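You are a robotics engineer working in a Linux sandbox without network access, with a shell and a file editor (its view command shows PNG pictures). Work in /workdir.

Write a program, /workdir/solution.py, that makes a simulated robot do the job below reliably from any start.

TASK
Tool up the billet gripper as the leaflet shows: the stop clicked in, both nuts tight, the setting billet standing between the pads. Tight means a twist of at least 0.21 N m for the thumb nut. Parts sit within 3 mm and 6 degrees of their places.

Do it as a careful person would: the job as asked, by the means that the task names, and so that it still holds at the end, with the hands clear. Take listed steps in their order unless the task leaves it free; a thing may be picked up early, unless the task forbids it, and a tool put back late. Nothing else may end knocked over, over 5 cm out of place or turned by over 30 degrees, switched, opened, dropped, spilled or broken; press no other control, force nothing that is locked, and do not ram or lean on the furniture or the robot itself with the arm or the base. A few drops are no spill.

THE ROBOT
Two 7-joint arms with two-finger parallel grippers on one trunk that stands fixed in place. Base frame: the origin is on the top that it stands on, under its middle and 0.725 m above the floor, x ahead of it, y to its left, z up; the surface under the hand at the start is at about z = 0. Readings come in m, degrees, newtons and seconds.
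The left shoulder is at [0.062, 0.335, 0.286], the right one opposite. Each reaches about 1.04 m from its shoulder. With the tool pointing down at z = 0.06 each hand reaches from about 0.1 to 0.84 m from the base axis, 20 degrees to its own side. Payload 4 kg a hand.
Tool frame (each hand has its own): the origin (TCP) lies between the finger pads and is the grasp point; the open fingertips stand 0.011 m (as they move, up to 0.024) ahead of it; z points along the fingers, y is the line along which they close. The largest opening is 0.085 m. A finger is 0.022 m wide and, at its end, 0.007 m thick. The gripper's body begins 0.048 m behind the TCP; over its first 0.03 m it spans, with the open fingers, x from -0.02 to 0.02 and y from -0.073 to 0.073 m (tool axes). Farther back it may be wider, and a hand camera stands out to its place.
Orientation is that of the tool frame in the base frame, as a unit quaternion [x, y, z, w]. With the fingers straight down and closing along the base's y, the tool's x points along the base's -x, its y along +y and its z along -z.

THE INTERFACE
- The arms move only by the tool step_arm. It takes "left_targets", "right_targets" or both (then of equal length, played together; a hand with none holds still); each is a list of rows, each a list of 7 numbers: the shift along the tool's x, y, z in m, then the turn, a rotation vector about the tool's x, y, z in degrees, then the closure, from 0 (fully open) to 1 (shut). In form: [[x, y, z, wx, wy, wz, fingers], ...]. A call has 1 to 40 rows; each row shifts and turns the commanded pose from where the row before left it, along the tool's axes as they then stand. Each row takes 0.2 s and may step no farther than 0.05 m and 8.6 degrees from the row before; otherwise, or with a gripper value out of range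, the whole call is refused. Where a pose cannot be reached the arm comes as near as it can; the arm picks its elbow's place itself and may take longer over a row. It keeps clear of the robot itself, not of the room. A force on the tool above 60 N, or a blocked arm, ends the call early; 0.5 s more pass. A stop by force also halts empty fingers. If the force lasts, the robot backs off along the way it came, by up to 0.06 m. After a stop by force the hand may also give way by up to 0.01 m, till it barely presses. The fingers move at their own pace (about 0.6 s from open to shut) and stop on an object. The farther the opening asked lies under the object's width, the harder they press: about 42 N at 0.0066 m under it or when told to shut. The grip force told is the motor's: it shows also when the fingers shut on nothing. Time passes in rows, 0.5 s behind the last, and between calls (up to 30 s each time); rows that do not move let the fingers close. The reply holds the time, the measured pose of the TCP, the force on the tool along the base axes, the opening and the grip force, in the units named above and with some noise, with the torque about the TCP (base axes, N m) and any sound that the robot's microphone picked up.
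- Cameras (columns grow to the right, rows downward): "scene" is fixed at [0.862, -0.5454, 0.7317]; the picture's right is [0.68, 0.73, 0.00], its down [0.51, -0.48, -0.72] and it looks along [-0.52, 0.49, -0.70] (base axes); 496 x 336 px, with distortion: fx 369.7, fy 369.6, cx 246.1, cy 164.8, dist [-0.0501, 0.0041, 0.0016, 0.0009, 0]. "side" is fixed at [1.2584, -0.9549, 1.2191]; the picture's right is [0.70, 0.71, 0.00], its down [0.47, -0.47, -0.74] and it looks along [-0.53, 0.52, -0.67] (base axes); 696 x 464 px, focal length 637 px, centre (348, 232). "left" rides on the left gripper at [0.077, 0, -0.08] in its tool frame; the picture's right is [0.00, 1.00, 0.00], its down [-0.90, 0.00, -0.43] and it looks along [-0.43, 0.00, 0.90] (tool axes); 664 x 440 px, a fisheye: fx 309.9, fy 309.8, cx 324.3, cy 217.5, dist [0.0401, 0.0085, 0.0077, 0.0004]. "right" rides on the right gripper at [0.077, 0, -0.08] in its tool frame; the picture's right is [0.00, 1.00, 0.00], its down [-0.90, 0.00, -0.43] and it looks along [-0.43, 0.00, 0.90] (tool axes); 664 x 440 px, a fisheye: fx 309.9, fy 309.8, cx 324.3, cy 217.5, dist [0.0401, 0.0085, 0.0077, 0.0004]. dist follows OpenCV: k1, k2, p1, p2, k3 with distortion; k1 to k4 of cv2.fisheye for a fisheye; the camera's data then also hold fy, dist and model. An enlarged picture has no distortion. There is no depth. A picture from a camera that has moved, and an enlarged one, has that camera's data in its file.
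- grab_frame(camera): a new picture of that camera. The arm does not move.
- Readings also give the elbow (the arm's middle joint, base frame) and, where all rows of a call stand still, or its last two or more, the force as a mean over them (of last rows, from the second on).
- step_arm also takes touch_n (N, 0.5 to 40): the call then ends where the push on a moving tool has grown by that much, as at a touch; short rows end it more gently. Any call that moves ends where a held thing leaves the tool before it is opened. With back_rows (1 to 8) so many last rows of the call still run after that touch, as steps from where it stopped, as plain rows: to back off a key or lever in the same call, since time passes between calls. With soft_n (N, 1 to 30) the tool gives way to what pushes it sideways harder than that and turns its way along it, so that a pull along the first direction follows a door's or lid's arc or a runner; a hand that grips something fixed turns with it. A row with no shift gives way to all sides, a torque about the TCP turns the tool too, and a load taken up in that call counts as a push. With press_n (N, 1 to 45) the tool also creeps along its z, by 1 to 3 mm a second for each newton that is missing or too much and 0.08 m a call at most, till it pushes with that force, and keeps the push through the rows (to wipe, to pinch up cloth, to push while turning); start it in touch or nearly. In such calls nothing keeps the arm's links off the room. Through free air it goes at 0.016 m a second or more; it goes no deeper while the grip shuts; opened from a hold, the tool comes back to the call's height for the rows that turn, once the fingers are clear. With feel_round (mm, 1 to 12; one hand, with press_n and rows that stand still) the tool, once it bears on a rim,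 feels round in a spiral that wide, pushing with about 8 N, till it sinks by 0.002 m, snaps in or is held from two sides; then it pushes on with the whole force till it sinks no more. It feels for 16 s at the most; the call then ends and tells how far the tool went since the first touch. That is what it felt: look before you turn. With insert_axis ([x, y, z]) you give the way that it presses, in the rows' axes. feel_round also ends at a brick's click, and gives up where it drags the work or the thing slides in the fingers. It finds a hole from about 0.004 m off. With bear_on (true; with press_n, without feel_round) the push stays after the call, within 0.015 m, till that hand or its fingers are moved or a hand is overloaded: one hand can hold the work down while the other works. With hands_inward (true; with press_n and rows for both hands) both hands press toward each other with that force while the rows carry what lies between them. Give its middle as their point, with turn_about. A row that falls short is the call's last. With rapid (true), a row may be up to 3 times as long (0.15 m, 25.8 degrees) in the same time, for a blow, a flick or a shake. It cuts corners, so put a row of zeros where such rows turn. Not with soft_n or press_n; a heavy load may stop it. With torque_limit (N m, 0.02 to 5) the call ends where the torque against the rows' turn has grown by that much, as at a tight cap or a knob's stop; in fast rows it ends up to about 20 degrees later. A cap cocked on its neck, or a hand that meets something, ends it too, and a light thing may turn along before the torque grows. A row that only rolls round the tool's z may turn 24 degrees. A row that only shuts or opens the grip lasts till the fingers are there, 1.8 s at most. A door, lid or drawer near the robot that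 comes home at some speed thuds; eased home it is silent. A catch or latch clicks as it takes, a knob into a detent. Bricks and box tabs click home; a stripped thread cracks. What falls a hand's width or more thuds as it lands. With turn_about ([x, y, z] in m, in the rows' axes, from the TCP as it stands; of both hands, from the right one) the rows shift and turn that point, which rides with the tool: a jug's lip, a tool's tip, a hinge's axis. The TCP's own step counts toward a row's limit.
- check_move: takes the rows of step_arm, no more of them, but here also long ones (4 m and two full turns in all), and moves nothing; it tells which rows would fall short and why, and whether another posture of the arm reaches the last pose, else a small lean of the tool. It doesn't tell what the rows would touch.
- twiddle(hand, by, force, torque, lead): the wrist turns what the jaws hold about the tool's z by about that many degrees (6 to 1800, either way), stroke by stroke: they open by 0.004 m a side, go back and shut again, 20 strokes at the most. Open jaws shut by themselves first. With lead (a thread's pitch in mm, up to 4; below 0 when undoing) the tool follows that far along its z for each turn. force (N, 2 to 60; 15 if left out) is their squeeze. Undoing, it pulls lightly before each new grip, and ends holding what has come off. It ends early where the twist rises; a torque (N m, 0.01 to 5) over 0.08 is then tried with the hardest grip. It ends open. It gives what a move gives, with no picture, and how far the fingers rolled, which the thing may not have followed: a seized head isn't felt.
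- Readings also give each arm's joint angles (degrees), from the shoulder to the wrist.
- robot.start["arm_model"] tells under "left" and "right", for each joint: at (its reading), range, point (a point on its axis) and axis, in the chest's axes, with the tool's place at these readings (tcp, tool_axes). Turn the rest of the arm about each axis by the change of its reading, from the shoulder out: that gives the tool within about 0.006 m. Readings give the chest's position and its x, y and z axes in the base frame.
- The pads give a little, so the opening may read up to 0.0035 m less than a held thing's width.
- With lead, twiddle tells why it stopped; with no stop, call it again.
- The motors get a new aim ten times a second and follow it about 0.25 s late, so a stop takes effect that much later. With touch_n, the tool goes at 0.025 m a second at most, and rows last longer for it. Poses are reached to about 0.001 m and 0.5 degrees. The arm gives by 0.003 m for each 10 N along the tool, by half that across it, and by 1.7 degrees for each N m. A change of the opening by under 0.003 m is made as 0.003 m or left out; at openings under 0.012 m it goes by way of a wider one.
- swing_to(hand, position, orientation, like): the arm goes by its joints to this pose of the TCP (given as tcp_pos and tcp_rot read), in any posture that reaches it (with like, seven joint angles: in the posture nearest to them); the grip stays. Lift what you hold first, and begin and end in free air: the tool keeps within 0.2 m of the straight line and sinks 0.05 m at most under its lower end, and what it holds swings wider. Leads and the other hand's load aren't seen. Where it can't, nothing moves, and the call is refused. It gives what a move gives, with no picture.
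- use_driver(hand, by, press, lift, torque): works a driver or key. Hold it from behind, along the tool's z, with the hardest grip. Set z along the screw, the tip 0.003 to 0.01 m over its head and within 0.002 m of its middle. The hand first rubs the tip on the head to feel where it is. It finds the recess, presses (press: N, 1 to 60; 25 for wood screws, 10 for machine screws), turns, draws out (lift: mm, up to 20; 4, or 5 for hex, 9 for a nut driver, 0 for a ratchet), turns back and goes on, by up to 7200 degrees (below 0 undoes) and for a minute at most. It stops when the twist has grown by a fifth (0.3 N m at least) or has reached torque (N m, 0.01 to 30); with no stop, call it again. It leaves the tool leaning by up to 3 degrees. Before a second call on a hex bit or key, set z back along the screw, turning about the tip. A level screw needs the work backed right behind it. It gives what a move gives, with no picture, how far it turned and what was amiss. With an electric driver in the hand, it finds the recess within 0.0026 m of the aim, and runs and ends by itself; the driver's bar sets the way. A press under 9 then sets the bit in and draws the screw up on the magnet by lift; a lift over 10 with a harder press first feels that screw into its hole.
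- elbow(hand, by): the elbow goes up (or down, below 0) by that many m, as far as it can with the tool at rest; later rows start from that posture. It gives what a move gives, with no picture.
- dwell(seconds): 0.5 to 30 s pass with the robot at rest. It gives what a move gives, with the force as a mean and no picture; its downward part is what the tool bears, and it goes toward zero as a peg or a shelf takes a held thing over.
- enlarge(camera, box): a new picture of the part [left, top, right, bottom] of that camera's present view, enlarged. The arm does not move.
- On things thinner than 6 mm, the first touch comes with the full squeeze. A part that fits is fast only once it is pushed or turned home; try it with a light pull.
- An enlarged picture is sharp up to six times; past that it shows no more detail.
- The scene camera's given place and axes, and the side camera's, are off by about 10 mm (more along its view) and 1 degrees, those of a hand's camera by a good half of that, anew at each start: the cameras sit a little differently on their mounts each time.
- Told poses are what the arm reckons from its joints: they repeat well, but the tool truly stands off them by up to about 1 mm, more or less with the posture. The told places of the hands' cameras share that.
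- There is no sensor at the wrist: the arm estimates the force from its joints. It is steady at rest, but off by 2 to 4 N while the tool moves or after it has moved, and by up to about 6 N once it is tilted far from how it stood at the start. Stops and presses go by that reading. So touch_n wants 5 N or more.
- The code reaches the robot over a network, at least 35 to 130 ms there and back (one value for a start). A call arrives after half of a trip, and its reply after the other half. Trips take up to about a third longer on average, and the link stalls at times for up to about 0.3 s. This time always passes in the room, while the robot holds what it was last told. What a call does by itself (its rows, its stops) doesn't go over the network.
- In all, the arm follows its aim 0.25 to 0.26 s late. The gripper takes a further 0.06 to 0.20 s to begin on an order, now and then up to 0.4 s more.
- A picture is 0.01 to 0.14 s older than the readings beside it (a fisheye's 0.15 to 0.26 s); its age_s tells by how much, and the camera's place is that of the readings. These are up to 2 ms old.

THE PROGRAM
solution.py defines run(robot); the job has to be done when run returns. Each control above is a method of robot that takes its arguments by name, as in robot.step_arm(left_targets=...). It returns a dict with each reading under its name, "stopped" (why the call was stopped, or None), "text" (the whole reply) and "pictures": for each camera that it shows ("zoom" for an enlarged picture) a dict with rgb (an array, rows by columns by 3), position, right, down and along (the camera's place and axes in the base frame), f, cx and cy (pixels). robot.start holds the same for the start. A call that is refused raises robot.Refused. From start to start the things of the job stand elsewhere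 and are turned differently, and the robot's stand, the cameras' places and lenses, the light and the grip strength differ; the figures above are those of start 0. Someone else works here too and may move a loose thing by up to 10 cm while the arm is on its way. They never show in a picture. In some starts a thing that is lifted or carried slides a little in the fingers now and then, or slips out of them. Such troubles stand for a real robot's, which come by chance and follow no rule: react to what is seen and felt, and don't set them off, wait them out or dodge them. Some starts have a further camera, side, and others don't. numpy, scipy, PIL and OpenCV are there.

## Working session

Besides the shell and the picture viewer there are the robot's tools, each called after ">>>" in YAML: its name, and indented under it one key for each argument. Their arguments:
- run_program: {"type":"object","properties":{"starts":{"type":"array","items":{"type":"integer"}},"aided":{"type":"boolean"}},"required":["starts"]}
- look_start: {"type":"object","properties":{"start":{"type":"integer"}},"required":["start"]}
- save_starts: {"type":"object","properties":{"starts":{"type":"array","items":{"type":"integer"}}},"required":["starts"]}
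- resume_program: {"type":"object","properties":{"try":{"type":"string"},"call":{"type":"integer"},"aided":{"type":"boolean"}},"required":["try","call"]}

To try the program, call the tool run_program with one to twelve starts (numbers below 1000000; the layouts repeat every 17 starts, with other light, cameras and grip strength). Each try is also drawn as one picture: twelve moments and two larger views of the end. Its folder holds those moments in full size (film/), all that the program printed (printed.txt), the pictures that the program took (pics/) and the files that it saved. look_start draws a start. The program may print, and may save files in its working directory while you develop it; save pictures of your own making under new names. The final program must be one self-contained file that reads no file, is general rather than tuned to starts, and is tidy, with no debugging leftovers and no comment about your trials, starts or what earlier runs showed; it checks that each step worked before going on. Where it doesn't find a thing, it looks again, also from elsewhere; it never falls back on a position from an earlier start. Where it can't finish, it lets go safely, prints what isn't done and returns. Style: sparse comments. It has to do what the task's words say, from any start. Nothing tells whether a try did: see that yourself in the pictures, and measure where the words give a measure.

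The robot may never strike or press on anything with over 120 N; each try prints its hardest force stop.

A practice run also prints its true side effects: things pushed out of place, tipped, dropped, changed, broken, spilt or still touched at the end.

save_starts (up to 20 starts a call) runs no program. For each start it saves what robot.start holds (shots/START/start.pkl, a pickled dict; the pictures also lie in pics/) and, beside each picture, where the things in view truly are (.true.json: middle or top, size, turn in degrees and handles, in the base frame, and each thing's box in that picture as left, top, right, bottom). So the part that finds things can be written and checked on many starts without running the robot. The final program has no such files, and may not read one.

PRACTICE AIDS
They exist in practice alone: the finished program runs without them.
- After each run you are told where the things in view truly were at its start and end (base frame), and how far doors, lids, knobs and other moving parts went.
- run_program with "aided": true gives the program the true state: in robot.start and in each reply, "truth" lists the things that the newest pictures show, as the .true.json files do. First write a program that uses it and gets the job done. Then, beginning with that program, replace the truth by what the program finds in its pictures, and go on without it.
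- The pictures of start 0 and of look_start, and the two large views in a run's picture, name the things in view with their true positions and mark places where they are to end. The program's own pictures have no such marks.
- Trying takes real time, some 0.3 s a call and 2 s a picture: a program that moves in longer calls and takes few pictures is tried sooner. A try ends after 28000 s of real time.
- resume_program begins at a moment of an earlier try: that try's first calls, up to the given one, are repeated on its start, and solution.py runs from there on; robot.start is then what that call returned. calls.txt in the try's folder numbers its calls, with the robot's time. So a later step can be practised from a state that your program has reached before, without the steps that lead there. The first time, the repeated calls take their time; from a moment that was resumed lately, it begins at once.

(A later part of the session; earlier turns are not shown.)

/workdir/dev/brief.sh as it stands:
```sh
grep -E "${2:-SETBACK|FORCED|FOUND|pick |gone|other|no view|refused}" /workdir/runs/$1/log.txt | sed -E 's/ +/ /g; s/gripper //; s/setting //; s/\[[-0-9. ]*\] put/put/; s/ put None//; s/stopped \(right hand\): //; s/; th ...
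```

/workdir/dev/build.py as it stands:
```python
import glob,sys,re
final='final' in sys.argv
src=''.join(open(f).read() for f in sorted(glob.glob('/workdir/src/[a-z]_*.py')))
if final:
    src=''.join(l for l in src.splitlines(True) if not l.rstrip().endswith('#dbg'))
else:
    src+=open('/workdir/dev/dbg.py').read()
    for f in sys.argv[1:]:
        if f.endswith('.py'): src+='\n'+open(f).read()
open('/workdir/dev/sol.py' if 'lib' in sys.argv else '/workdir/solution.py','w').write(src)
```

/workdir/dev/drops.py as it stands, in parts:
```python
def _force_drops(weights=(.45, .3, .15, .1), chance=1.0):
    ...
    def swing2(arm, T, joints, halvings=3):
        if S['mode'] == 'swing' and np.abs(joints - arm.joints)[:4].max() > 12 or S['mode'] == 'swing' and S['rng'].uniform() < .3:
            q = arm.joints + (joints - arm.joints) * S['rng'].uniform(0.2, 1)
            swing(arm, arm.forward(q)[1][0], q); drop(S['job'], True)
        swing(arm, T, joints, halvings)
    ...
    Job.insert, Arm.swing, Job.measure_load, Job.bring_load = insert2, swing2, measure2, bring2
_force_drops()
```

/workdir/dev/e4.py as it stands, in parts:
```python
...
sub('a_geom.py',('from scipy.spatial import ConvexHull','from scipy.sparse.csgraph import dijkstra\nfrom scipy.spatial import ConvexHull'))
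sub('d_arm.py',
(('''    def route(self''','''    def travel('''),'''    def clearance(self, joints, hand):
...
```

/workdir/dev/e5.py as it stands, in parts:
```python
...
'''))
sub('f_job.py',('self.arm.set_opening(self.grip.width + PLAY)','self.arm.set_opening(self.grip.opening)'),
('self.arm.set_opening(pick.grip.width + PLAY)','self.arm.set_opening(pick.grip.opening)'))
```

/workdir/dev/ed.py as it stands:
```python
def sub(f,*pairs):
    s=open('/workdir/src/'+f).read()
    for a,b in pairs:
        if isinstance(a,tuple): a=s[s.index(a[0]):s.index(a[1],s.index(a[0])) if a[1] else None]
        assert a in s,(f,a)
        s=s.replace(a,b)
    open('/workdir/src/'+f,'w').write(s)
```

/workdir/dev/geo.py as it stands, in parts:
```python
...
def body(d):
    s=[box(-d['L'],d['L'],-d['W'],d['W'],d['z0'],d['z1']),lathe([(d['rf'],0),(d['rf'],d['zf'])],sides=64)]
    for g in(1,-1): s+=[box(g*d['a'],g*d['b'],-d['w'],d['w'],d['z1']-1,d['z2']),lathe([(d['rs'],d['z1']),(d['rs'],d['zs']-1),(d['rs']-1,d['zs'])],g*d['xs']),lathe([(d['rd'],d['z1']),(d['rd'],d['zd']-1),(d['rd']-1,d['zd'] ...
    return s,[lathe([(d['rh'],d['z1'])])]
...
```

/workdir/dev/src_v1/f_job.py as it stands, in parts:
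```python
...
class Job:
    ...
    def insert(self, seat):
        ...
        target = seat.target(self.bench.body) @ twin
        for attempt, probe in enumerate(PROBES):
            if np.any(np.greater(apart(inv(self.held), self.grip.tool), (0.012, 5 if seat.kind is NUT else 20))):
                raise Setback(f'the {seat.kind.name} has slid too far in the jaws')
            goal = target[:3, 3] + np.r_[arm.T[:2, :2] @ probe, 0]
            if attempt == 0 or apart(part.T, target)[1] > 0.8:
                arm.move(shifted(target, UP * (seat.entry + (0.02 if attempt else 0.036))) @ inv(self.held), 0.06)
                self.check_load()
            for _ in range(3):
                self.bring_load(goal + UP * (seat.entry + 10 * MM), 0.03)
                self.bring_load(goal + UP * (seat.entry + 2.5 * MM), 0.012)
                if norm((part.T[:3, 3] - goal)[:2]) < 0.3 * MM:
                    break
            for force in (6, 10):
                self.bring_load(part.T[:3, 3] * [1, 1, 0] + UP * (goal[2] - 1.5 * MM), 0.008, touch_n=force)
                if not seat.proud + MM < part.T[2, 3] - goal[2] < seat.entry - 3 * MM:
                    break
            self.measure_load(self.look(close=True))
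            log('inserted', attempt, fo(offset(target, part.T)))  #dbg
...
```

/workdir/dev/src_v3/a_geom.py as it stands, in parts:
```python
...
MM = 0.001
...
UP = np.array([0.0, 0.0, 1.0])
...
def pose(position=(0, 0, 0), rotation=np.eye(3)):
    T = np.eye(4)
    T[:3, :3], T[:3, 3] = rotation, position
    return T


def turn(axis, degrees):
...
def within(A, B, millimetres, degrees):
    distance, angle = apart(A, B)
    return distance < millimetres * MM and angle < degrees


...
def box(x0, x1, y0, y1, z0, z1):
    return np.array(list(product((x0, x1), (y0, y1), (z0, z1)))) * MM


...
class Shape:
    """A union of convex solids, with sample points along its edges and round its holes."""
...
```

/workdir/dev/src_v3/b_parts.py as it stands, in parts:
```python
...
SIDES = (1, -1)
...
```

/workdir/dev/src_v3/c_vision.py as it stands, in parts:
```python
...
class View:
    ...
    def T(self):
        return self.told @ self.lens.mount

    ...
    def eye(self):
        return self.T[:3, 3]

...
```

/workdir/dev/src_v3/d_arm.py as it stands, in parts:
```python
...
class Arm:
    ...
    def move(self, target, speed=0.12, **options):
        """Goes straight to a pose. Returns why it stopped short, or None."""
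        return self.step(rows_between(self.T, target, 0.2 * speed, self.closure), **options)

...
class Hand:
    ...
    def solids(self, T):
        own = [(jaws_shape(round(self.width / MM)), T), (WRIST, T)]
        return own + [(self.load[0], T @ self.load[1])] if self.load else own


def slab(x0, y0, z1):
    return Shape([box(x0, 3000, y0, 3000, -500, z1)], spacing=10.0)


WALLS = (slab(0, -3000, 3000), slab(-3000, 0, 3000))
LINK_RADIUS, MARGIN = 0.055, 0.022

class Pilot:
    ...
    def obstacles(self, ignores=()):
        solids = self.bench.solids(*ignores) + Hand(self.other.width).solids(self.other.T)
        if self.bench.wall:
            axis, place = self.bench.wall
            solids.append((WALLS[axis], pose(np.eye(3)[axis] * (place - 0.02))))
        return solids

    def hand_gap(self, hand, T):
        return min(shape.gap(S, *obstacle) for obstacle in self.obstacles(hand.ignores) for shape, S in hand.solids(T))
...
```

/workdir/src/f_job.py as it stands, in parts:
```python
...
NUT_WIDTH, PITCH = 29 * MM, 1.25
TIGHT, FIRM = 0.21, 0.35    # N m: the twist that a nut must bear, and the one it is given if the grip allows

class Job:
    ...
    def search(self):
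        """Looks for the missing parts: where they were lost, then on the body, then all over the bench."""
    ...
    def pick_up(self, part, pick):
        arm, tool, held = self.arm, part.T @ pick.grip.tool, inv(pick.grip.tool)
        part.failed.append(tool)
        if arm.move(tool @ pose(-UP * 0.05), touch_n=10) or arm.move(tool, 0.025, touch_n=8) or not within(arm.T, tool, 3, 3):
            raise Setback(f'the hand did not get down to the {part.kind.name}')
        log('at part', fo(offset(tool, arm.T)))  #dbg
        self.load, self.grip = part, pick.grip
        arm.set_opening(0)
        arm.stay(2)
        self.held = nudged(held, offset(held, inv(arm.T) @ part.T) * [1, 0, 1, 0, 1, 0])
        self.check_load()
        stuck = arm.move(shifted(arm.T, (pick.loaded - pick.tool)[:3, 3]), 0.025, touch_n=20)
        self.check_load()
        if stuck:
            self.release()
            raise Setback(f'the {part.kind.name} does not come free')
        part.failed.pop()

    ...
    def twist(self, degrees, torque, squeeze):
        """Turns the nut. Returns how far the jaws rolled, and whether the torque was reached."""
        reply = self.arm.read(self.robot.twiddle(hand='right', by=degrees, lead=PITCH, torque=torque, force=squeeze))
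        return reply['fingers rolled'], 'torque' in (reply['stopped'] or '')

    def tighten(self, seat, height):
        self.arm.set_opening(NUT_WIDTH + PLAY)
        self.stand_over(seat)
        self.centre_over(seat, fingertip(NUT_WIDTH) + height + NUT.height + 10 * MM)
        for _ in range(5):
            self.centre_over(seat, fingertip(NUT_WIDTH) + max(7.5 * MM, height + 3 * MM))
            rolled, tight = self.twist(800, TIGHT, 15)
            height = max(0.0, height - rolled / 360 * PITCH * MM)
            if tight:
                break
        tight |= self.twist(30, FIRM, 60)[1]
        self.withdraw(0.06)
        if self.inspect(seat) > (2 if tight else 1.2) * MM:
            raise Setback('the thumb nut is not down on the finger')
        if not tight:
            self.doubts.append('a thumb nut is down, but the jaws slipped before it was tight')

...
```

```bash
cd /workdir/dev && python3 - <<'E'
from ed import sub
sub('f_job.py',
("TIGHT, FIRM = 0.21, 0.35 ","TIGHT, FIRM = 0.21, 0.45 "),
("        tight |= self.twist(30, FIRM, 60)[1]\n","        for _ in range(3):\n            tight |= self.twist(30, FIRM, 60)[1]\n"))
E
cd /workdir && rm -r dev/src_v3 && cp -r src dev/src_v3 && sed -i 's/^_force_drops()/_force_drops((.7, .2, .07, .03))/; s/uniform(0.2, 1)/uniform(0.05, 1)/' dev/drops.py && python3 dev/build.py dev/drops.py
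```

```text
(no output)
```

>>> run_program:
  starts: [68,70,73,76,80,83]
  aided: true

```text
start 68: the program ran to its end; ended at 2270 s after 901 calls; force stops 0; side effects: gripper pad was dropped, not set down; gripper finger was dropped, not set down; gripper finger was dropped, not set down; gripper billet was dropped, not set down; picture: runs/020_start68/film.png
truly, at the start (base frame, m): gripper finger middle [0.32, -0.137, 0.026], turned -145.0 degrees; jaw pad middle [0.266, -0.043, 0.027], turned 171.0 degrees; gripper finger middle [0.626, -0.021, 0.026], turned 73.0 degrees; jaw pad middle [0.536, -0.056, 0.027], turned 171.0 degrees; setting billet middle [0.736, -0.151, 0.04], turned -142.0 degrees; thumb nut middle [0.244, -0.157, 0.009], turned 54.0 degrees; thumb nut middle [0.492, -0.14, 0.009], turned 124.0 degrees; end stop middle [0.117, -0.154, 0.015], turned 69.0 degrees; leaflet middle [0.501, 0.25, 0.133], turned -16.0 degrees
truly, at the end (base frame, m): gripper finger middle [0.338, -0.068, 0.091], turned -180.0 degrees; jaw pad middle [0.376, -0.067, 0.104], turned -180.0 degrees; gripper finger middle [0.462, -0.068, 0.091], turned 0.0 degrees; jaw pad middle [0.425, -0.068, 0.104], turned 1.0 degrees; setting billet middle [0.4, -0.068, 0.113], turned 90.0 degrees; thumb nut middle [0.315, -0.068, 0.085], turned -106.0 degrees; thumb nut middle [0.485, -0.068, 0.085], turned 51.0 degrees; end stop middle [0.4, -0.068, 0.058], turned 107.0 degrees; leaflet middle [0.501, 0.25, 0.133], turned -16.0 degrees
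The gripper is tooled up

start 70: the program ran to its end; ended at 2232 s after 865 calls; force stops 0; side effects: gripper finger was dropped, not set down; gripper nut was dropped, not set down; gripper pad was dropped, not set down; picture: runs/020_start70/film.png
truly, at the start (base frame, m): gripper finger middle [0.247, -0.101, 0.026], turned -172.0 degrees; jaw pad middle [0.086, 0.114, 0.027], turned 146.0 degrees; gripper finger middle [0.367, -0.208, 0.026], turned -132.0 degrees; jaw pad middle [0.12, -0.039, 0.027], turned 8.0 degrees; setting billet middle [0.215, -0.23, 0.04], turned -94.0 degrees; thumb nut middle [0.262, 0.231, 0.009], turned 10.0 degrees; thumb nut middle [0.158, -0.152, 0.009], turned 146.0 degrees; end stop middle [0.342, 0.272, 0.015], turned 23.0 degrees; leaflet middle [0.547, 0.081, 0.133], turned -69.0 degrees; red scrap tray middle [0.268, -0.5, 0.015], turned -90.0 degrees; leaflet middle [0.559, -0.75, 0.133], turned -90.0 degrees
truly, at the end (base frame, m): gripper finger middle [0.232, 0.113, 0.091], turned 90.0 degrees; jaw pad middle [0.232, 0.075, 0.104], turned 89.0 degrees; gripper finger middle [0.232, -0.012, 0.091], turned -90.0 degrees; jaw pad middle [0.233, 0.026, 0.104], turned -90.0 degrees; setting billet middle [0.232, 0.05, 0.113], turned -180.0 degrees; thumb nut middle [0.232, -0.035, 0.085], turned 79.0 degrees; thumb nut middle [0.232, 0.135, 0.085], turned -29.0 degrees; end stop middle [0.232, 0.05, 0.058], turned -126.0 degrees; leaflet middle [0.547, 0.081, 0.133], turned -69.0 degrees
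The gripper is tooled up

start 73: the program ran to its end; ended at 2078 s after 755 calls; force stops 0; side effects: gripper billet was dropped, not set down; gripper nut was dropped, not set down; gripper pad was dropped, not set down; picture: runs/020_start73/film.png
truly, at the start (base frame, m): gripper finger middle [0.25, -0.192, 0.026], turned 162.0 degrees; jaw pad middle [0.533, -0.189, 0.027], turned 24.0 degrees; gripper finger middle [0.825, -0.004, 0.026], turned -94.0 degrees; jaw pad middle [0.637, -0.054, 0.027], turned -4.0 degrees; setting billet middle [0.743, -0.157, 0.04], turned -33.0 degrees; thumb nut middle [0.377, -0.072, 0.009], turned 117.0 degrees; thumb nut middle [0.635, -0.124, 0.009], turned -115.0 degrees; end stop middle [0.179, -0.069, 0.015], turned 65.0 degrees; leaflet middle [0.482, 0.135, 0.133], turned 6.0 degrees
truly, at the end (base frame, m): gripper finger middle [0.562, -0.068, 0.091], turned 2.0 degrees; jaw pad middle [0.525, -0.069, 0.104], turned 1.0 degrees; gripper finger middle [0.437, -0.068, 0.091], turned -180.0 degrees; jaw pad middle [0.475, -0.068, 0.104], turned -180.0 degrees; setting billet middle [0.5, -0.068, 0.113], turned -90.0 degrees; thumb nut middle [0.415, -0.068, 0.085], turned 163.0 degrees; thumb nut middle [0.585, -0.068, 0.085], turned -71.0 degrees; end stop middle [0.5, -0.068, 0.058], turned -38.0 degrees; leaflet middle [0.483, 0.135, 0.133], turned 6.0 degrees
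The gripper is tooled up

start 76: the program ran to its end; ended at 815 s after 303 calls; force stops 0; side effects: none; picture: runs/020_start76/film.png
truly, at the start (base frame, m): gripper finger middle [0.182, -0.026, 0.026], turned -9.0 degrees; jaw pad middle [0.444, -0.118, 0.027], turned 95.0 degrees; gripper finger middle [0.543, 0.054, 0.026], turned 122.0 degrees; jaw pad middle [0.558, -0.228, 0.027], turned -34.0 degrees; setting billet middle [0.725, -0.032, 0.04], turned 21.0 degrees; thumb nut middle [0.379, -0.137, 0.009], turned 97.0 degrees; thumb nut middle [0.719, -0.244, 0.009], turned -20.0 degrees; end stop middle [0.301, -0.142, 0.015], turned 100.0 degrees; leaflet middle [0.509, 0.242, 0.133], turned 8.0 degrees
truly, at the end (base frame, m): gripper finger middle [0.563, -0.068, 0.091], turned 0.0 degrees; jaw pad middle [0.444, -0.118, 0.027], turned 95.0 degrees; gripper finger middle [0.438, -0.068, 0.091], turned -180.0 degrees; jaw pad middle [0.558, -0.228, 0.027], turned -34.0 degrees; setting billet middle [0.725, -0.032, 0.04], turned 21.0 degrees; thumb nut middle [0.415, -0.068, 0.085], turned -130.0 degrees; thumb nut middle [1.002, -0.273, 0.015], turned 148.0 degrees; end stop middle [0.5, -0.068, 0.058], turned 100.0 degrees; leaflet middle [0.509, 0.243, 0.133], turned 7.0 degrees
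Stopped: no thumb nut can be gripped. Not done: thumb nut, jaw pad, jaw pad, setting billet

start 80: the program ran to its end; ended at 3410 s after 880 calls; force stops 0; side effects: gripper nut on the floor; spindle leaflet was pushed out of place; picture: runs/020_start80/film.png
truly, at the start (base frame, m): gripper finger middle [0.307, 0.287, 0.026], turned -13.0 degrees; jaw pad middle [0.279, 0.221, 0.027], turned 95.0 degrees; gripper finger middle [0.339, -0.072, 0.026], turned -28.0 degrees; jaw pad middle [0.179, -0.033, 0.027], turned -122.0 degrees; setting billet middle [0.077, -0.074, 0.04], turned -114.0 degrees; thumb nut middle [0.077, 0.236, 0.009], turned -165.0 degrees; thumb nut middle [0.198, -0.171, 0.009], turned -69.0 degrees; end stop middle [0.231, 0.333, 0.015], turned -19.0 degrees; leaflet middle [0.564, 0.05, 0.133], turned -78.0 degrees
truly, at the end (base frame, m): gripper finger middle [0.232, 0.162, 0.091], turned 90.0 degrees; jaw pad middle [0.279, 0.221, 0.027], turned 95.0 degrees; gripper finger middle [0.232, 0.038, 0.091], turned -90.0 degrees; jaw pad middle [0.179, -0.033, 0.027], turned -122.0 degrees; setting billet middle [0.077, -0.074, 0.04], turned -114.0 degrees; thumb nut middle [0.232, 0.185, 0.085], turned -80.0 degrees; thumb nut middle [-0.576, 0.629, -0.71], turned 146.0 degrees; end stop middle [0.232, 0.1, 0.058], turned 58.0 degrees; leaflet middle [0.564, 0.05, 0.133], turned -78.0 degrees
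Stopped: no thumb nut can be found. Not done: thumb nut, jaw pad, jaw pad, setting billet

start 83: the program ran to its end; ended at 420 s after 188 calls; force stops 0; side effects: none; picture: runs/020_start83/film.png
truly, at the start (base frame, m): gripper finger middle [0.467, 0.019, 0.026], turned 162.0 degrees; jaw pad middle [0.35, -0.203, 0.027], turned 25.0 degrees; gripper finger middle [0.626, -0.028, 0.026], turned 54.0 degrees; jaw pad middle [0.549, -0.046, 0.027], turned -23.0 degrees; setting billet middle [0.728, -0.069, 0.04], turned 68.0 degrees; thumb nut middle [0.17, 0.035, 0.009], turned -110.0 degrees; thumb nut middle [0.572, -0.236, 0.009], turned 86.0 degrees; end stop middle [0.104, -0.035, 0.015], turned 31.0 degrees; leaflet middle [0.443, 0.2, 0.133], turned 7.0 degrees
truly, at the end (base frame, m): gripper finger middle [0.467, 0.019, 0.026], turned 162.0 degrees; jaw pad middle [0.35, -0.203, 0.027], turned 25.0 degrees; gripper finger middle [0.626, -0.028, 0.026], turned 54.0 degrees; jaw pad middle [0.549, -0.046, 0.027], turned -23.0 degrees; setting billet middle [0.728, -0.069, 0.04], turned 68.0 degrees; thumb nut middle [0.17, 0.035, 0.009], turned -110.0 degrees; thumb nut middle [0.572, -0.236, 0.009], turned 86.0 degrees; end stop middle [1.032, -0.263, 0.012], turned -167.0 degrees; leaflet middle [0.443, 0.2, 0.133], turned 7.0 degrees; red scrap tray middle [0.95, -0.032, 0.015], turned 0.0 degrees
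Stopped: no end stop can be gripped. Not done: end stop, gripper finger, gripper finger, thumb nut, thumb nut, jaw pad, jaw pad, setting billet
```

```bash
cd /workdir && python3 dev/build.py; echo 76; sh dev/brief.sh 020_start76 | tail -24 | head -16 | cut -c1-170; echo 83; sh dev/brief.sh 020_start83 | head -14| cut -c1-170; echo 80;  sh dev/brief.sh 020_start80 "SETBACK|FORCED|FOUND" | grep -A8 "DROP.*nut" | tail -12| cut -c1-170
```

```text
76
[173 c81 v18] FORCED DROP swing finger [208.8 -12.2 96.1] yaw 25.7 tilt 169.2
[177 c84 v18] SETBACK the finger is not in the jaws
[205 c98 v21] FOUND finger [256. -39.8 19.2] yaw -143.7 tilt 90.0 centre [271.36 -60.74 19.21] truth [([0.271, -0.06, 0.019], 90), ([0.543, 0.054, 0.026], 0)]
[205 c98 v21] pick finger [555.8 32.9 45.1] yaw -58.1 tilt 180.0 3.267
[256 c125 v26] pick finger [261.5 -93.7 28.1] yaw -53.7 tilt 135.0 6.285 put [298.9 27.5 46.7] yaw 180.0 tilt 135.0
[279 c139 v28] swing refused it found no way there; nothing moved [ 9.9 32.1 -0.6 126.7 -48.9 56.7 -23.2] [ 37.89 55.86 0. 76.42 -25.79 86.4 152.91]
[297 c147 v29] pick finger [289.8 22.6 44.6] yaw -90.0 tilt 165.0 3.813
[325 c160 v31] FORCED DROP swing finger [292.5 46.7 111.8] yaw -80.1 tilt 162.1
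[329 c163 v31] SETBACK the finger is not in the jaws
[351 c177 v34] FOUND finger [301.1 -18.9 0.2] yaw 93.1 tilt 0.0 centre [301.11 -18.9 26.17] truth [([0.301, -0.019, 0.026], 0), ([0.438, -0.068, 0.091], 0)]
[351 c177 v34] pick finger [299.9 3.8 44.8] yaw -86.9 tilt 165.0 3.764
[406 c206 v39] pick thumb nut [ 719.2 -244.4 27. ] yaw 2.2 tilt 180.0 1.45
[428 c218 v41] FORCED DROP swing thumb nut [434.4 -29.4 264.7] yaw 27.1 tilt 179.9
[432 c221 v41] SETBACK the thumb nut is not in the jaws
[524 c246 v48] FOUND thumb nut [1006. -265.6 14.7] yaw 60.2 tilt 90.0 centre [1001.72 -272.88 14.65] truth [([0.379, -0.137, 0.009], 0), ([1.002, -0.273, 0.015], 90)]
[524 c246 v48] pick thumb nut [ 378.5 -137.4 27.2] yaw -124.7 tilt 180.0 3.251
83
[78 c36 v11] pick end stop [104. -35.3 39.1] yaw -7.8 tilt 180.0 2.631
[114 c48 v13] FORCED DROP swing end stop [186.4 -5.1 130.4] yaw 4.8 tilt 179.5
[117 c51 v13] SETBACK the end stop is not in the jaws
[143 c65 v16] FOUND end stop [112.7 -24.2 29.5] yaw -179.2 tilt 180.0 centre [112.66 -24.22 14.5 ] truth [([0.113, -0.024, 0.015], 180)]
[143 c65 v16] pick end stop [126. -20.4 26.8] yaw -164.2 tilt 135.0 6.468 put [ 476.2 -210.7 26. ] yaw -60.0 tilt 135.0
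[163 c73 v18] other [112.3 -24.5 29.5] yaw -164.2 tilt 180.0 [0.73, 0.69, 0.71]
[192 c88 v19] pick end stop [ 457.9 -185.3 32.2] yaw -74.5 tilt 133.1 8.056 put [ 692.2 -280.3 34.1] yaw -90.0 tilt 135.0
[216 c98 v21] SETBACK the hand did not get down to the end stop
[222 c101 v21] pick end stop [ 458. -182.1 32.2] yaw -75.2 tilt 133.1 7.727 put [ 692.2 -280.3 34.1] yaw -90.0 tilt 135.0
[259 c121 v24] pick end stop [ 692.4 -255.7 38.5] yaw 60.0 tilt 165.0 2.002
[287 c135 v26] SETBACK a swing was stopped: the held thing left the tool
[310 c149 v29] FOUND end stop [ 501.9 -193.6 29.7] yaw -177.9 tilt 180.0 centre [ 501.86 -193.65 14.68] truth [([0.501, -0.193, 0.015], 180)]
[310 c149 v29] pick end stop [ 512. -203.1 27. ] yaw 137.1 tilt 135.0 5.353 put [ 690. -272.3 26. ] yaw -90.0 tilt 135.0
[360 c163 v31] SETBACK a swing was stopped: the held thing left the tool
80
[751 c364 v67] FORCED DROP swing thumb nut [205.6 31.3 289.6] yaw 54.2 tilt 165.0
[754 c367 v67] SETBACK the thumb nut is not in the jaws
[1066 c431 v87] FOUND thumb nut None centre None truth [([0.077, 0.236, 0.009], 0), ([-0.576, 0.629, -0.71], 90)]
[1575 c521 v109] FOUND thumb nut None centre None truth [([0.232, 0.185, 0.085], 0), ([-0.576, 0.629, -0.71], 90)]
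[1575 c521 v109] SETBACK no thumb nut can be found
[1830 c572 v125] FOUND thumb nut None centre None truth [([0.232, 0.185, 0.085], 0), ([-0.576, 0.629, -0.71], 90)]
[1830 c572 v125] SETBACK no thumb nut can be found
[2086 c623 v141] FOUND thumb nut None centre None truth [([0.232, 0.185, 0.085], 0), ([-0.576, 0.629, -0.71], 90)]
[2086 c623 v141] SETBACK no thumb nut can be found
```

View /workdir/runs/020_start80/film.png

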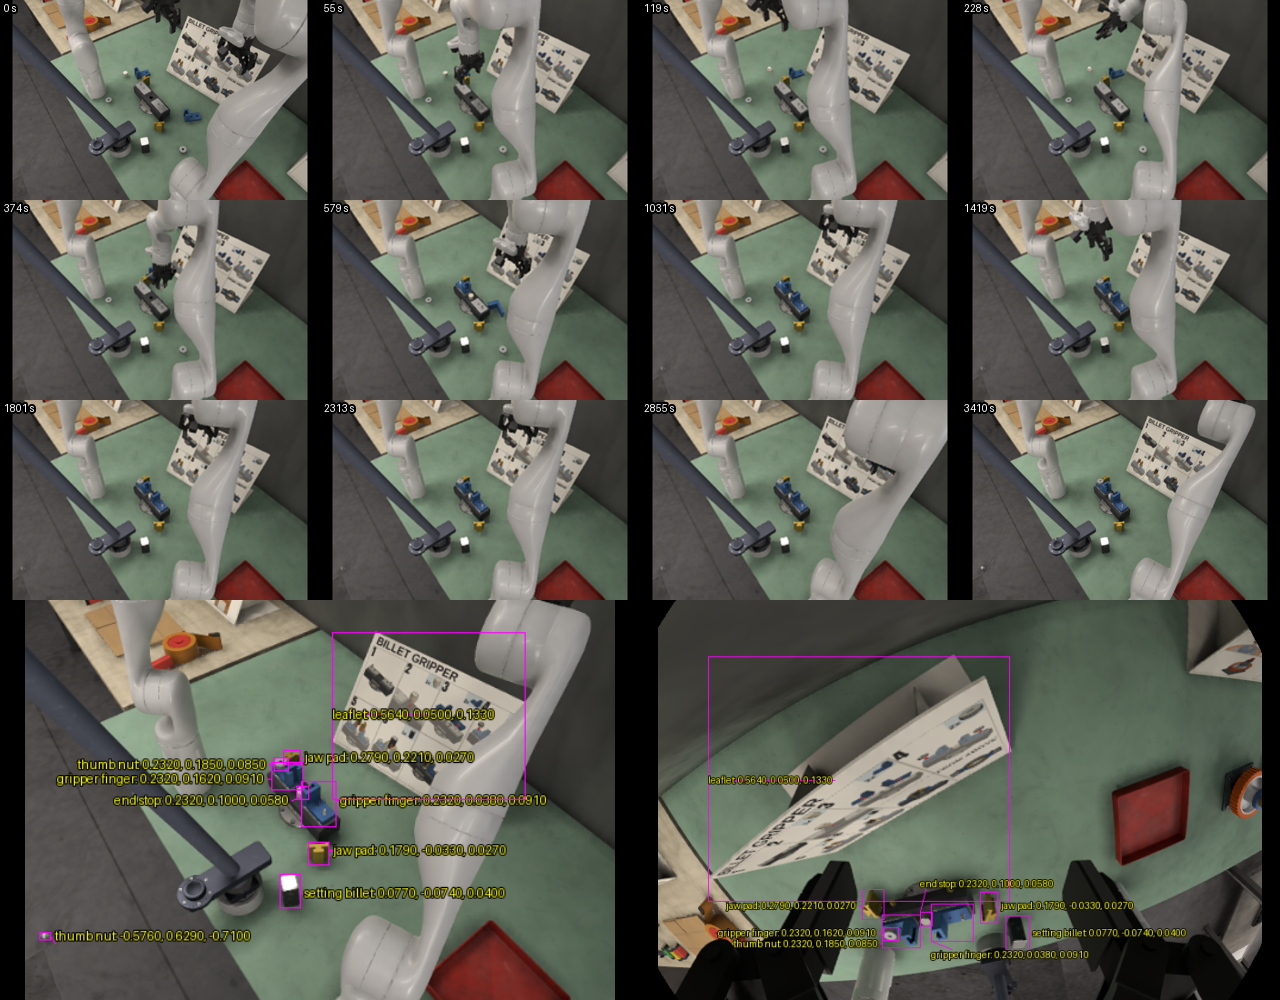

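```bash
cd /workdir && grep -l thud runs/01[34]_*/log.txt; grep -B1 -A2 thud runs/013_start60/moves.txt | cut -c1-110; cat > dev/carry.py <<'E'
"""Highest TCP z of each carry, and the extent of the TCP's way."""
import re,sys
for d in sys.argv[1:]:
    out=[];cur=None;P=[]
    for l in open(f'/workdir/runs/{d}/moves.txt'):
        m=re.search(r'^(\d+) (\S+) (\S+).* r \[(.*?)\] yaw (\S+) .* w (\S+) (\S+) ',l)
        if not m: continue
        p=list(map(float,m.group(4).split()));P.append(p);t=float(m.group(2))
        if float(m.group(7))>8 and float(m.group(6))>.008:
            if cur is None: cur=[t,0]
            cur[1]=max(cur[1],p[2])
        elif cur: out.append('%d/%ds'%(cur[1],t-cur[0]));cur=None
    print(d,' '.join(out),'| y min',min(P,key=lambda p:p[1]))
E
python3 dev/carry.py $(ls runs | grep -E "^01[34]") 020_start80; grep -E "stopped|force" runs/020_start80/log.txt | grep -v twiddle | cut -c1-160 | head; grep leaflet runs/020_start80/log.txt | cut -c1-200
```

```text
runs/014_start65/log.txt
013_start53 129/19s 170/28s 170/24s 159/25s 154/30s 205/26s 230/30s 280/30s | y min [409.9, -427.7, 370.6]
013_start56 189/30s 170/25s 280/19s 230/27s 154/21s 153/31s 230/23s 230/26s 249/24s | y min [667.4, -292.5, 112.7]
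013_start57 189/21s 171/22s 190/27s 280/21s 229/23s 279/32s 229/29s 349/29s | y min [452.0, -302.8, 350.6]
013_start58 189/21s 90/5s 170/21s 87/11s 74/6s 189/25s 230/26s 153/18s 160/19s 205/32s 280/30s 279/26s | y min [454.4, -364.0, 281.3]
013_start59 159/20s 170/27s 171/25s 190/20s 350/28s 230/30s 230/39s 250/26s | y min [591.7, -249.1, 117.8]
013_start60 160/19s 171/22s 190/24s 350/21s 229/22s 206/25s 206/31s 280/10s 189/27s 250/22s | y min [537.3, -397.5, 350.5]
014_start55 129/18s 171/22s 229/29s 350/28s 154/19s 230/29s 230/40s 250/27s | y min [476.3, -438.5, 358.0]
014_start62 159/22s 170/30s 230/27s 230/24s 190/24s 55/3s 98/5s 206/24s 229/19s 229/29s 350/26s | y min [398.9, -227.8, 357.4]
014_start64 160/18s 170/24s 230/25s 189/22s 189/25s 207/22s 206/24s 279/28s | y min [402.6, -222.8, 367.2]
014_start65 189/24s 279/24s 230/23s 280/21s 189/21s 230/28s 99/5s 128/16s 205/27s 279/27s | y min [461.1, -288.6, 349.8]
014_start66 129/21s 44/3s 44/4s 171/24s 45/4s 170/31s 154/18s 160/26s 206/29s 206/25s 250/28s | y min [469.1, -273.8, 350.0]
014_start67 189/22s 170/28s 230/23s 153/18s 154/22s 280/30s 97/12s 230/27s 249/24s | y min [610.3, -243.0, 53.2]
020_start80 163/9s 420/20s 79/18s 230/23s 113/7s 189/26s 117/17s 144/7s 131/18s 130/22s 171/20s 301/10s 419/29s | y min [567.3, -447.4, 83.5]
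[256 c107 v22]    reply step_arm touch_n=8 ['the right forearm leant on something, up to 70 N', 'hardest press of base, trunk or arm so far: 70 N', 'stops so fa
[384 c168 v33]    reply step_arm touch_n=6 ['hardest press of base, trunk or arm so far: 70 N', 'stops so far: 1', "stopped in row 11 (right hand): the force on
[395 c177 v35]    reply step_arm touch_n=6 ['hardest press of base, trunk or arm so far: 70 N', 'stops so far: 1', "stopped in row 7 (right hand): the force on 
[639 c303 v57]    reply step_arm touch_n=5 ['hardest press of base, trunk or arm so far: 70 N', 'stops so far: 1', "stopped in row 5 (right hand): the force on 
[680 c322 v60]    reply step_arm touch_n=5 ['hardest press of base, trunk or arm so far: 70 N', 'stops so far: 1', "stopped in row 5 (right hand): the force on 
[720 c345 v63]    reply step_arm touch_n=6 ['hardest press of base, trunk or arm so far: 70 N', 'stops so far: 1', "stopped in row 20 (right hand): the force on
[1136 c452 v90]    reply step_arm touch_n=6 ['hardest press of base, trunk or arm so far: 70 N', 'stops so far: 1', "stopped in row 9 (right hand): the force on
[34 c21 v6] leaflet [564.09  48.94   2.47] [0.32, 0.69, 0.72, 0.69, 0.36, 0.37, 0.37, 0.39, 0.46, 0.38, 0.31, 0.3] [-0.08 -0.62] [0.74 0.62]
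```

```bash
cd /workdir && grep -E "^(9[5-9]|10[0-9]) " runs/020_start80/moves.txt | sed -E 's/ +/ /g; s/Mz.* w/w/' | cut -c1-140; sh dev/brief.sh 020_start80 | head -14 | cut -c1-150; grep -h -o -E "'[^']*leant[^']*'" runs/0[12]*/moves.txt | sort | uniq -c; grep -l leant runs/0[12]*/moves.txt
```

```text
95 231.4 dwell seconds=0.5 r [316.5 305.2 80.1] yaw 138.1 tilt 135.0 F [-1.1, -2.1, -0.1] w 0.0357 0.0 [ 48. 65. -4. 58. -47. 66. 112.] []
97 233.2 step_arm touch_n=10 r [301.9 316.7 61.4] yaw 138.2 tilt 134.9 F [-1.2, -2.1, -0.3] w 0.0357 0.1 [ 49. 66. -5. 59. -48. 62. 113.] []
98 235.8 step_arm touch_n=8 r [278. 340.6 29.2] yaw 138.2 tilt 135.5 F [0.8, -3.5, 2.8] w 0.0357 0.0 [ 53. 70. -4. 56. -49. 60. 112.] []
99 237.0 step_arm r [278. 341.1 29.4] yaw 138.3 tilt 135.3 F [-0.3, -0.9, 0.4] w 0.0239 22.6 [ 52. 70. -4. 56. -49. 60. 112.] []
100 238.0 step_arm r [277.5 341.1 29.4] yaw 138.3 tilt 135.2 F [1.7, -1.1, 3.3] w 0.0239 22.6 [ 53. 70. -4. 56. -49. 60. 112.] []
101 240.4 step_arm touch_n=20 r [277.5 340.5 71.8] yaw 138.1 tilt 135.1 F [-1.6, -1.8, -2.1] w 0.0239 22.4 [ 52. 66. -4. 57. -48. 62. 109.] 
102 243.2 swing_to r [256.4 272.6 420.4] yaw 138.1 tilt 134.8 F [0.9, -2.2, 0.6] w 0.0239 22.9 [ 51. 40. -1. 45. -44. 91. 84.] []
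103 251.3 swing_to r [ 496.3 -310.6 279.8] yaw -59.9 tilt 135.1 F [-0.2, -0.4, -0.4] w 0.0239 22.6 [-17. 41. 1. 69. -30. 105. -41.] []
104 253.3 swing_to r [ 501.3 -313.5 77.8] yaw -59.4 tilt 136.0 F [-0.4, -0.2, -0.7] w 0.0239 23.0 [-17. 56. 1. 79. -30. 82. -28.] ['the righ
105 254.3 dwell seconds=0.5 r [ 501.1 -313.4 77.9] yaw -59.5 tilt 135.9 F [-0.5, -0.3, -0.6] w 0.0239 23.1 [-17. 56. 1. 79. -30. 82. -28.] [
107 256.2 step_arm touch_n=8 r [ 512.1 -315.9 72.5] yaw -57.7 tilt 137.4 F [-2.4, -3.7, -0.6] was blocked (forearm on something outside); th
108 257.2 step_arm r [ 512.6 -315. 73.5] yaw -57.6 tilt 137.1 F [-0.9, -2.8, -0.2] w 0.0357 0.0 [-17. 56. 1. 78. -30. 81. -27.] ['the right 
109 258.9 step_arm r [ 534.9 -360.8 126.7] yaw -58.0 tilt 137.2 F [-1.6, -0.6, -2.0] w 0.0357 0.2 [-20. 56. 2. 67. -28. 92. -30.] ['the righ
[63 c34 v10] pick end stop [231.8 332.5 39. ] yaw 124.0 tilt 180.0 1.849
[104 c49 v12] FORCED DROP swing end stop [269.1 262.9 152. ] yaw 106.5 tilt 179.6
[108 c52 v12] SETBACK the end stop is not in the jaws
[138 c68 v15] gone finger [307.8 286.6 -0.7] yaw 166.9 tilt 0.0 0.027
[138 c68 v15] FOUND end stop [266.9 350. 29.6] yaw -176.9 tilt 180.0 centre [266.89 349.96 14.63] truth [([0.267, 0.35, 0.015], 180)]
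[138 c68 v15] pick end stop [277.2 340.7 27. ] yaw 138.1 tilt 135.0 4.968 put [ 496.2 -310.7 26. ] yaw -60.0 tilt 135.0
[174 c74 v17] other [266.2 349.6 29.6] yaw 138.1 tilt 180.0 [0.71, 0.59, 0.69]
[179 c76 v17] SETBACK the hand did not get down to the end stop
[184 c79 v17] pick end stop [276.5 340.3 26.9] yaw 138.1 tilt 135.0 4.935 put [ 496.2 -310.7 26. ] yaw -60.0 tilt 135.0
[202 c85 v19] other [266.3 349.6 29.5] yaw 138.1 tilt 180.0 [0.73, 0.64, 0.71]
[207 c87 v19] SETBACK the hand did not get down to the end stop
[212 c90 v19] pick end stop [276.6 340.3 26.9] yaw 138.1 tilt 135.0 4.943 put [ 496.2 -310.7 26. ] yaw -60.0 tilt 135.0
[259 c109 v22] pick end stop [ 497.5 -289.8 28.9] yaw 120.0 tilt 150.0 3.744 put [ 570. -336.8 30.6] yaw 90.0 tilt 120.0
[277 c116 v24] other [ 527.3 -329.8 -0.1] yaw -1.2 tilt 0.0 [0.03, -0.1, 0.23]
      1 'the right forearm leant on something, up to 22 N'
      1 'the right forearm leant on something, up to 32 N'
      1 'the right forearm leant on something, up to 70 N'
      1 'the right forearm leant on something, up to 8 N'
      1 'the right forearm leant on something, up to 9 N'
      1 'the right wrist leant on something, up to 12 N'
      1 'the right wrist leant on something, up to 13 N'
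      1 'the right wrist leant on something, up to 5 N'
      1 'the right wrist leant on something, up to 8 N'
runs/012_start36/moves.txt
runs/020_start80/moves.txt
```

```bash
cd /workdir && n=$(grep leant runs/012_start36/moves.txt | head -1 | cut -d' ' -f1); grep -B3 -A4 "^$n " runs/012_start36/moves.txt | sed -E 's/ +/ /g; s/Mz [-0-9.]* //' | cut -c1-175; grep -E "leaflet|calibrated" runs/012_start36/log.txt | cut -c1-180; echo; grep -E "^(7[4-7]|8[6-7]) " runs/020_start80/moves.txt | sed -E 's/ +/ /g; s/Mz [-0-9.]* //' | cut -c1-220;  grep -E "^(9[7-8]) " runs/020_start83/moves.txt | sed -E 's/ +/ /g; s/Mz [-0-9.]* //' | cut -c1-220; grep -E "^(15[89]|16[0-4]) " runs/020_start83/moves.txt | sed -E 's/ +/ /g; s/Mz [-0-9.]* //' | cut -c1-150
```

```text
137 321.8 swing_to r [358.5 -31.7 160. ] yaw -128.2 tilt 146.3 F [2.1, 0.9, 1.6] w 0.0236 27.5 [ 25. 20. 1. 128. -66. 32. -90.] []
139 329.1 swing_to r [ 513.1 -116.4 154.5] yaw -11.8 tilt 133.7 F [2.3, 0.3, 3.1] w 0.0236 27.2 [ -2. 39. -1. 103. -58. 58. 25.] []
140 335.9 swing_to r [ 572.3 -321.7 129.1] yaw 90.1 tilt 119.7 F [2.7, 0.4, 2.6] w 0.0236 27.8 [-27. 58. 0. 78. -51. 85. 142.] []
141 336.9 swing_to r [ 571.8 -321.9 75.2] yaw 90.1 tilt 119.7 F [2.4, 1.9, 2.8] w 0.0236 27.7 [-28. 64. -1. 77. -51. 82. 145.] ['the right wrist leant on something, up to 12 N
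142 338.1 dwell seconds=0.5 r [ 572. -321.7 75.6] yaw 90.1 tilt 119.8 F [2.4, 1.5, 3.0] w 0.0236 27.7 [-27. 64. -1. 78. -51. 82. 145.] []
144 340.8 step_arm touch_n=8 r [ 570.8 -323.1 36.2] yaw 90.1 tilt 120.3 F [1.2, 0.3, 2.6] w 0.0236 28.0 [-28. 68. -1. 76. -51. 79. 148.] ['the right wrist leant on something, 
145 342.4 step_arm touch_n=5 r [ 570.1 -322.7 31.1] yaw 90.1 tilt 120.2 F [0.7, 0.9, 4.8] w 0.0236 28.2 [-28. 68. -1. 76. -51. 79. 148.] ['the right wrist leant on something, 
146 343.6 step_arm r [ 570.1 -323.2 29.8] yaw 90.0 tilt 120.3 F [1.6, -0.4, 2.9] w 0.0357 0.0 [-28. 68. -1. 76. -51. 79. 148.] ['the right wrist leant on something, up to 5 N'
[45 c21 v6] leaflet [547.55  80.17   2.81] [0.27, 0.64, 0.26, 0.22, 0.28, 0.46, 0.26, 0.29, 0.14, 0.64, 0.22, 0.19] [-0.08 -0.62] [0.74 0.62]
[75 c34 v10] calibrated [231.9  49.9   0. ] yaw 89.9 tilt 0.0 0.793 [ 1.16 -4.91  3.07 -0.27  0.84  0.73]

75 176.4 step_arm touch_n=10 r [302.2 316.4 62.1] yaw 138.0 tilt 134.9 F [-0.8, -4.1, -1.1] w 0.0357 0.1 [ 49. 66. -4. 59. -48. 63. 113.] []
76 179.0 step_arm touch_n=8 r [278.1 341.1 29.5] yaw 138.1 tilt 135.2 F [-0.5, -2.1, 3.5] w 0.0357 0.0 [ 52. 69. -4. 57. -49. 60. 112.] []
77 180.1 dwell seconds=0.5 r [278.3 342. 29.8] yaw 138.1 tilt 135.4 F [0.0, -2.6, 3.4] w 0.0357 0.1 [ 53. 70. -4. 56. -49. 60. 112.] []
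86 204.6 step_arm touch_n=10 r [303.1 317. 61.4] yaw 138.0 tilt 135.4 F [-0.4, -2.7, -0.1] w 0.0357 0.0 [ 50. 66. -4. 58. -47. 64. 112.] []
87 207.2 step_arm touch_n=8 r [277.8 340.6 29.7] yaw 137.9 tilt 135.2 F [-0.1, -4.1, 2.2] w 0.0357 0.0 [ 52. 70. -5. 56. -48. 60. 112.] []
97 213.4 step_arm touch_n=10 r [ 432.4 -155.6 66.5] yaw -75.0 tilt 133.3 F [0.3, -2.0, -2.3] w 0.0355 0.0 [ 86. 53. 42. 117. 26. 31. -145.] []
98 216.5 step_arm touch_n=8 r [ 458. -182.5 32.6] yaw -75.2 tilt 133.0 F [1.5, -1.3, -1.7] w 0.0355 0.2 [ 82. 60. 44. 118. 27. 22. -146.] ["stopped in row 11 (right hand): the force on the tool changed by as much as was 
158 344.1 step_arm touch_n=8 r [ 510.3 -202.5 27.4] yaw 137.1 tilt 135.1 F [0.0, 1.4, 0.0] w 0.0352 0.1 [ -4. 65. -4. 68. -25. 84. 150.] []
159 345.2 step_arm r [ 510.5 -202.7 27.6] yaw 137.1 tilt 135.1 F [0.0, 1.6, 0.4] w 0.0235 28.1 [ -4. 65. -4. 68. -25. 84. 150.] []
160 346.2 step_arm r [ 510.5 -202.7 27.6] yaw 137.1 tilt 135.1 F [0.1, 1.6, 0.3] w 0.0235 27.3 [ -4. 65. -4. 68. -25. 84. 150.] []
161 348.6 step_arm touch_n=20 r [ 509.9 -202.2 72. ] yaw 137.1 tilt 135.1 F [-2.4, 0.0, 0.4] w 0.0235 28.0 [ -4. 61. -3. 68. -26. 87. 148.] []
162 354.7 swing_to r [ 600.2 -224.7 129.7] yaw 23.4 tilt 136.4 F [-2.1, 0.9, 0.8] w 0.0235 28.1 [ -8. 58. 2. 62. -37. 88. 43.] []
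163 359.9 swing_to r [ 681.7 -266.6 76.6] yaw -77.1 tilt 137.7 F [-0.9, -1.7, 0.0] w 0.0 20.9 [-12. 65. 2. 56. -43. 79. -50.] ['stopped (right hand): 
164 361.0 dwell seconds=0.5 r [ 681.6 -265.9 76.9] yaw -77.0 tilt 137.7 F [-1.1, -1.3, 0.7] w 0.0 20.4 [-12. 65. 2. 56. -43. 79. -50.] []
```

```bash
cd /workdir/dev && cat vw.py | head -24; python3 - <<'E'
import pickle
f=open('/workdir/runs/020_start80/views.pkl','rb')
for i in range(22):
    v=pickle.load(f)
    if v['n'] in (10,12,13,15,17,21): print(v['n'],[(t['name'][-6:],t['centre'],t['yaw']) for t in v['truth'] or [] if t['centre'][1]>.2 and t['name'] in('gripper finger','jaw pad')],[None if T is None else (T[:2,3]*1e3).round().tolist() for T in v['state']['T'][3:7]])
E
python3 vw.py 020_start80 2 0.7 16 17
```

```text
from tsurvey import *
def stream(f):
    f=open(f,'rb');o=[]
    while True:
        try:o.append(pickle.load(f))
        except EOFError:return o
class R: start=None
def load_run(d):
    D=stream(f'/workdir/runs/{d}/views.pkl')
    files=sorted((f for f in glob.glob(f'/workdir/runs/{d}/pics/*.png') if not os.path.basename(f).startswith('000_')),key=lambda f:int(os.path.basename(f).split('_')[0]))
    for v,f in zip(D,files[-len(D):]): v['file']=f
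    return {v['n']:v for v in D}
def job_at(v):
    R.start=R.start or pickle.load(open('/workdir/shots/0/start.pkl','rb'))
    job=Job(R);set_state(job,v['state']);job.arm.T,job.arm.joints,job.arm.width=v['T'],v['joints'],v['width']
    job.idle.joints=v['idle'];job.idle.T=job.idle.forward(v['idle'])[1][0]
    return job,view_of(v,job.lens)
def view_of(v,lens):
    return View(dict(v['picture'],rgb=np.array(Image.open(v['file']).convert('RGB'))),lens,v['T'],v['width'])
if __name__=='__main__':
    D=load_run(sys.argv[1]);ims=[]
    for n in map(int,sys.argv[4:]):
        im=np.array(Image.open(D[n]['file']).convert('RGB'));ims.append(np.pad(im,((0,664-im.shape[0]),(0,664-im.shape[1]),(0,0))))
    sheet(ims,int(sys.argv[2]),float(sys.argv[3]))
10 [('finger', [0.307, 0.287, 0.026], -13.0), ('aw pad', [0.279, 0.221, 0.027], 95.0)] [None, None, None, None]
12 [('finger', [0.307, 0.287, 0.026], -13.0), ('aw pad', [0.279, 0.221, 0.027], 95.0)] [[308.0, 287.0], [339.0, -73.0], [179.0, -34.0], [280.0, 220.0]]
13 [('finger', [0.369, 0.242, 0.026], -10.0), ('aw pad', [0.279, 0.221, 0.027], 95.0)] [[308.0, 287.0], [339.0, -73.0], [179.0, -34.0], [280.0, 220.0]]
15 [('finger', [0.369, 0.242, 0.026], -10.0), ('aw pad', [0.279, 0.221, 0.027], 95.0)] [[308.0, 287.0], [339.0, -73.0], [179.0, -34.0], [280.0, 220.0]]
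17 [('finger', [0.369, 0.242, 0.026], -10.0), ('aw pad', [0.279, 0.221, 0.027], 95.0)] [[369.0, 242.0], [339.0, -73.0], [179.0, -34.0], [280.0, 220.0]]
21 [('finger', [0.368, 0.243, 0.026], -10.0), ('aw pad', [0.279, 0.221, 0.027], 95.0)] [[369.0, 242.0], [339.0, -73.0], [179.0, -34.0], [280.0, 220.0]]
```

View /workdir/pics/m.png

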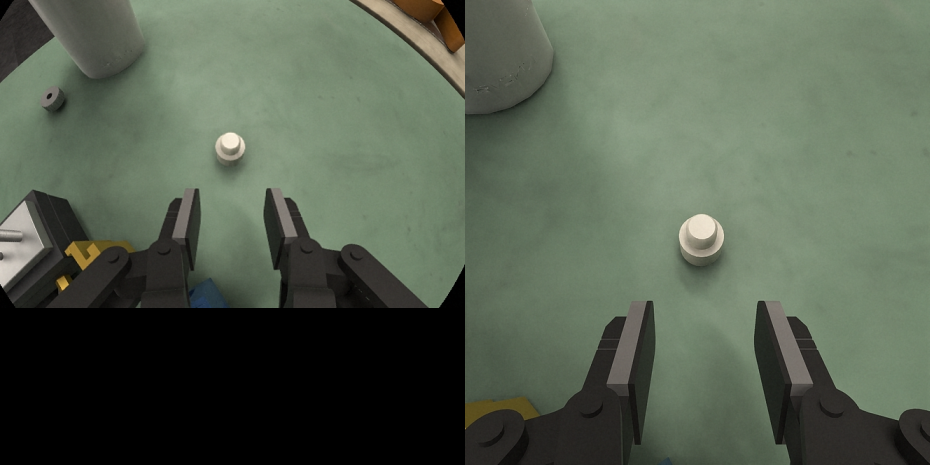

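```bash
cd /workdir/dev && python3 - <<'E'
from ed import sub
sub('d_arm.py',
(("def slab(x0","LINK_RADIUS, MARGIN"),
"""WALL = Shape([box(-20, 3000, -3000, 3000, -500, 3000)], spacing=10.0)
NEXT_STATIONS = Shape([box(-330, 0, 560 * s, 1100 * s, 0, 275) for s in SIDES], spacing=30 * MM)
"""),
("""            axis, place = self.bench.wall
            solids.append((WALLS[axis], pose(np.eye(3)[axis] * (place - 0.02))))
""","""            axis, place = self.bench.wall
            foot = self.bench.body.T[:3, 3].copy()
            foot[axis] = place
            solids += [(shape, pose(foot) @ turn('z', 90 * axis)) for shape in (WALL, NEXT_STATIONS)]
"""))
sub('f_job.py',
("""        if arm.move(tool @ pose(-UP * 0.05), touch_n=10) or arm.move(tool, 0.025, touch_n=8) or not within(arm.T, tool, 3, 3):
""","""        if not arm.move(tool @ pose(-UP * 0.05), touch_n=10):
            arm.move(tool, 0.025, touch_n=8)
        if not within(arm.T, tool, 4.5, 3):
"""))
E
cat tfall.py; python3 build.py lib; python3 build.py
```

```text
"""Planner check with fallen parts at random places."""
from tplan import *
LOG['file']=''
def trial(seed):
    rng=np.random.default_rng(seed);job=layout(int(rng.integers(17)));b=job.bench
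    k=[0,2,4,6,7][seed%5]
    for seat in job.seats[:k]: seat.take(b.loose(seat.kind)[0],seat.target(b.body))
    seat=job.seats[k];p=b.loose(seat.kind)[0];i=1+(seed//5)%(len(p.kind.downs)-1);a=p.T[:3,3]
    while True:
        x=a+(seat.target(b.body)[:3,3]-a)*rng.uniform()+rng.normal(size=3)*.03
        T=pose(x*[1,1,0])@turn('z',rng.uniform(0,360))@p.kind.rest(i)
        g=min(p.kind.bulk.gap(T,*s) for s in b.solids(p))
        if g>0: break
    p.T=T;t=time.time()
    try:o=dry(job,seat)
    except Setback as e:o='FAIL %s'%e
    return '%d %s rest%d %s gap %.0f: %s cpu %.0f'%(seed,p.kind.name,i,T[:2,3],g/MM,o,time.time()-t)
if __name__=='__main__':
    from multiprocessing import Pool
    S=range(int(sys.argv[1]),int(sys.argv[2])) if sys.argv[1]!='s' else map(int,sys.argv[2:])
    for o in Pool(2).imap(trial,S): print(o,flush=True)
```

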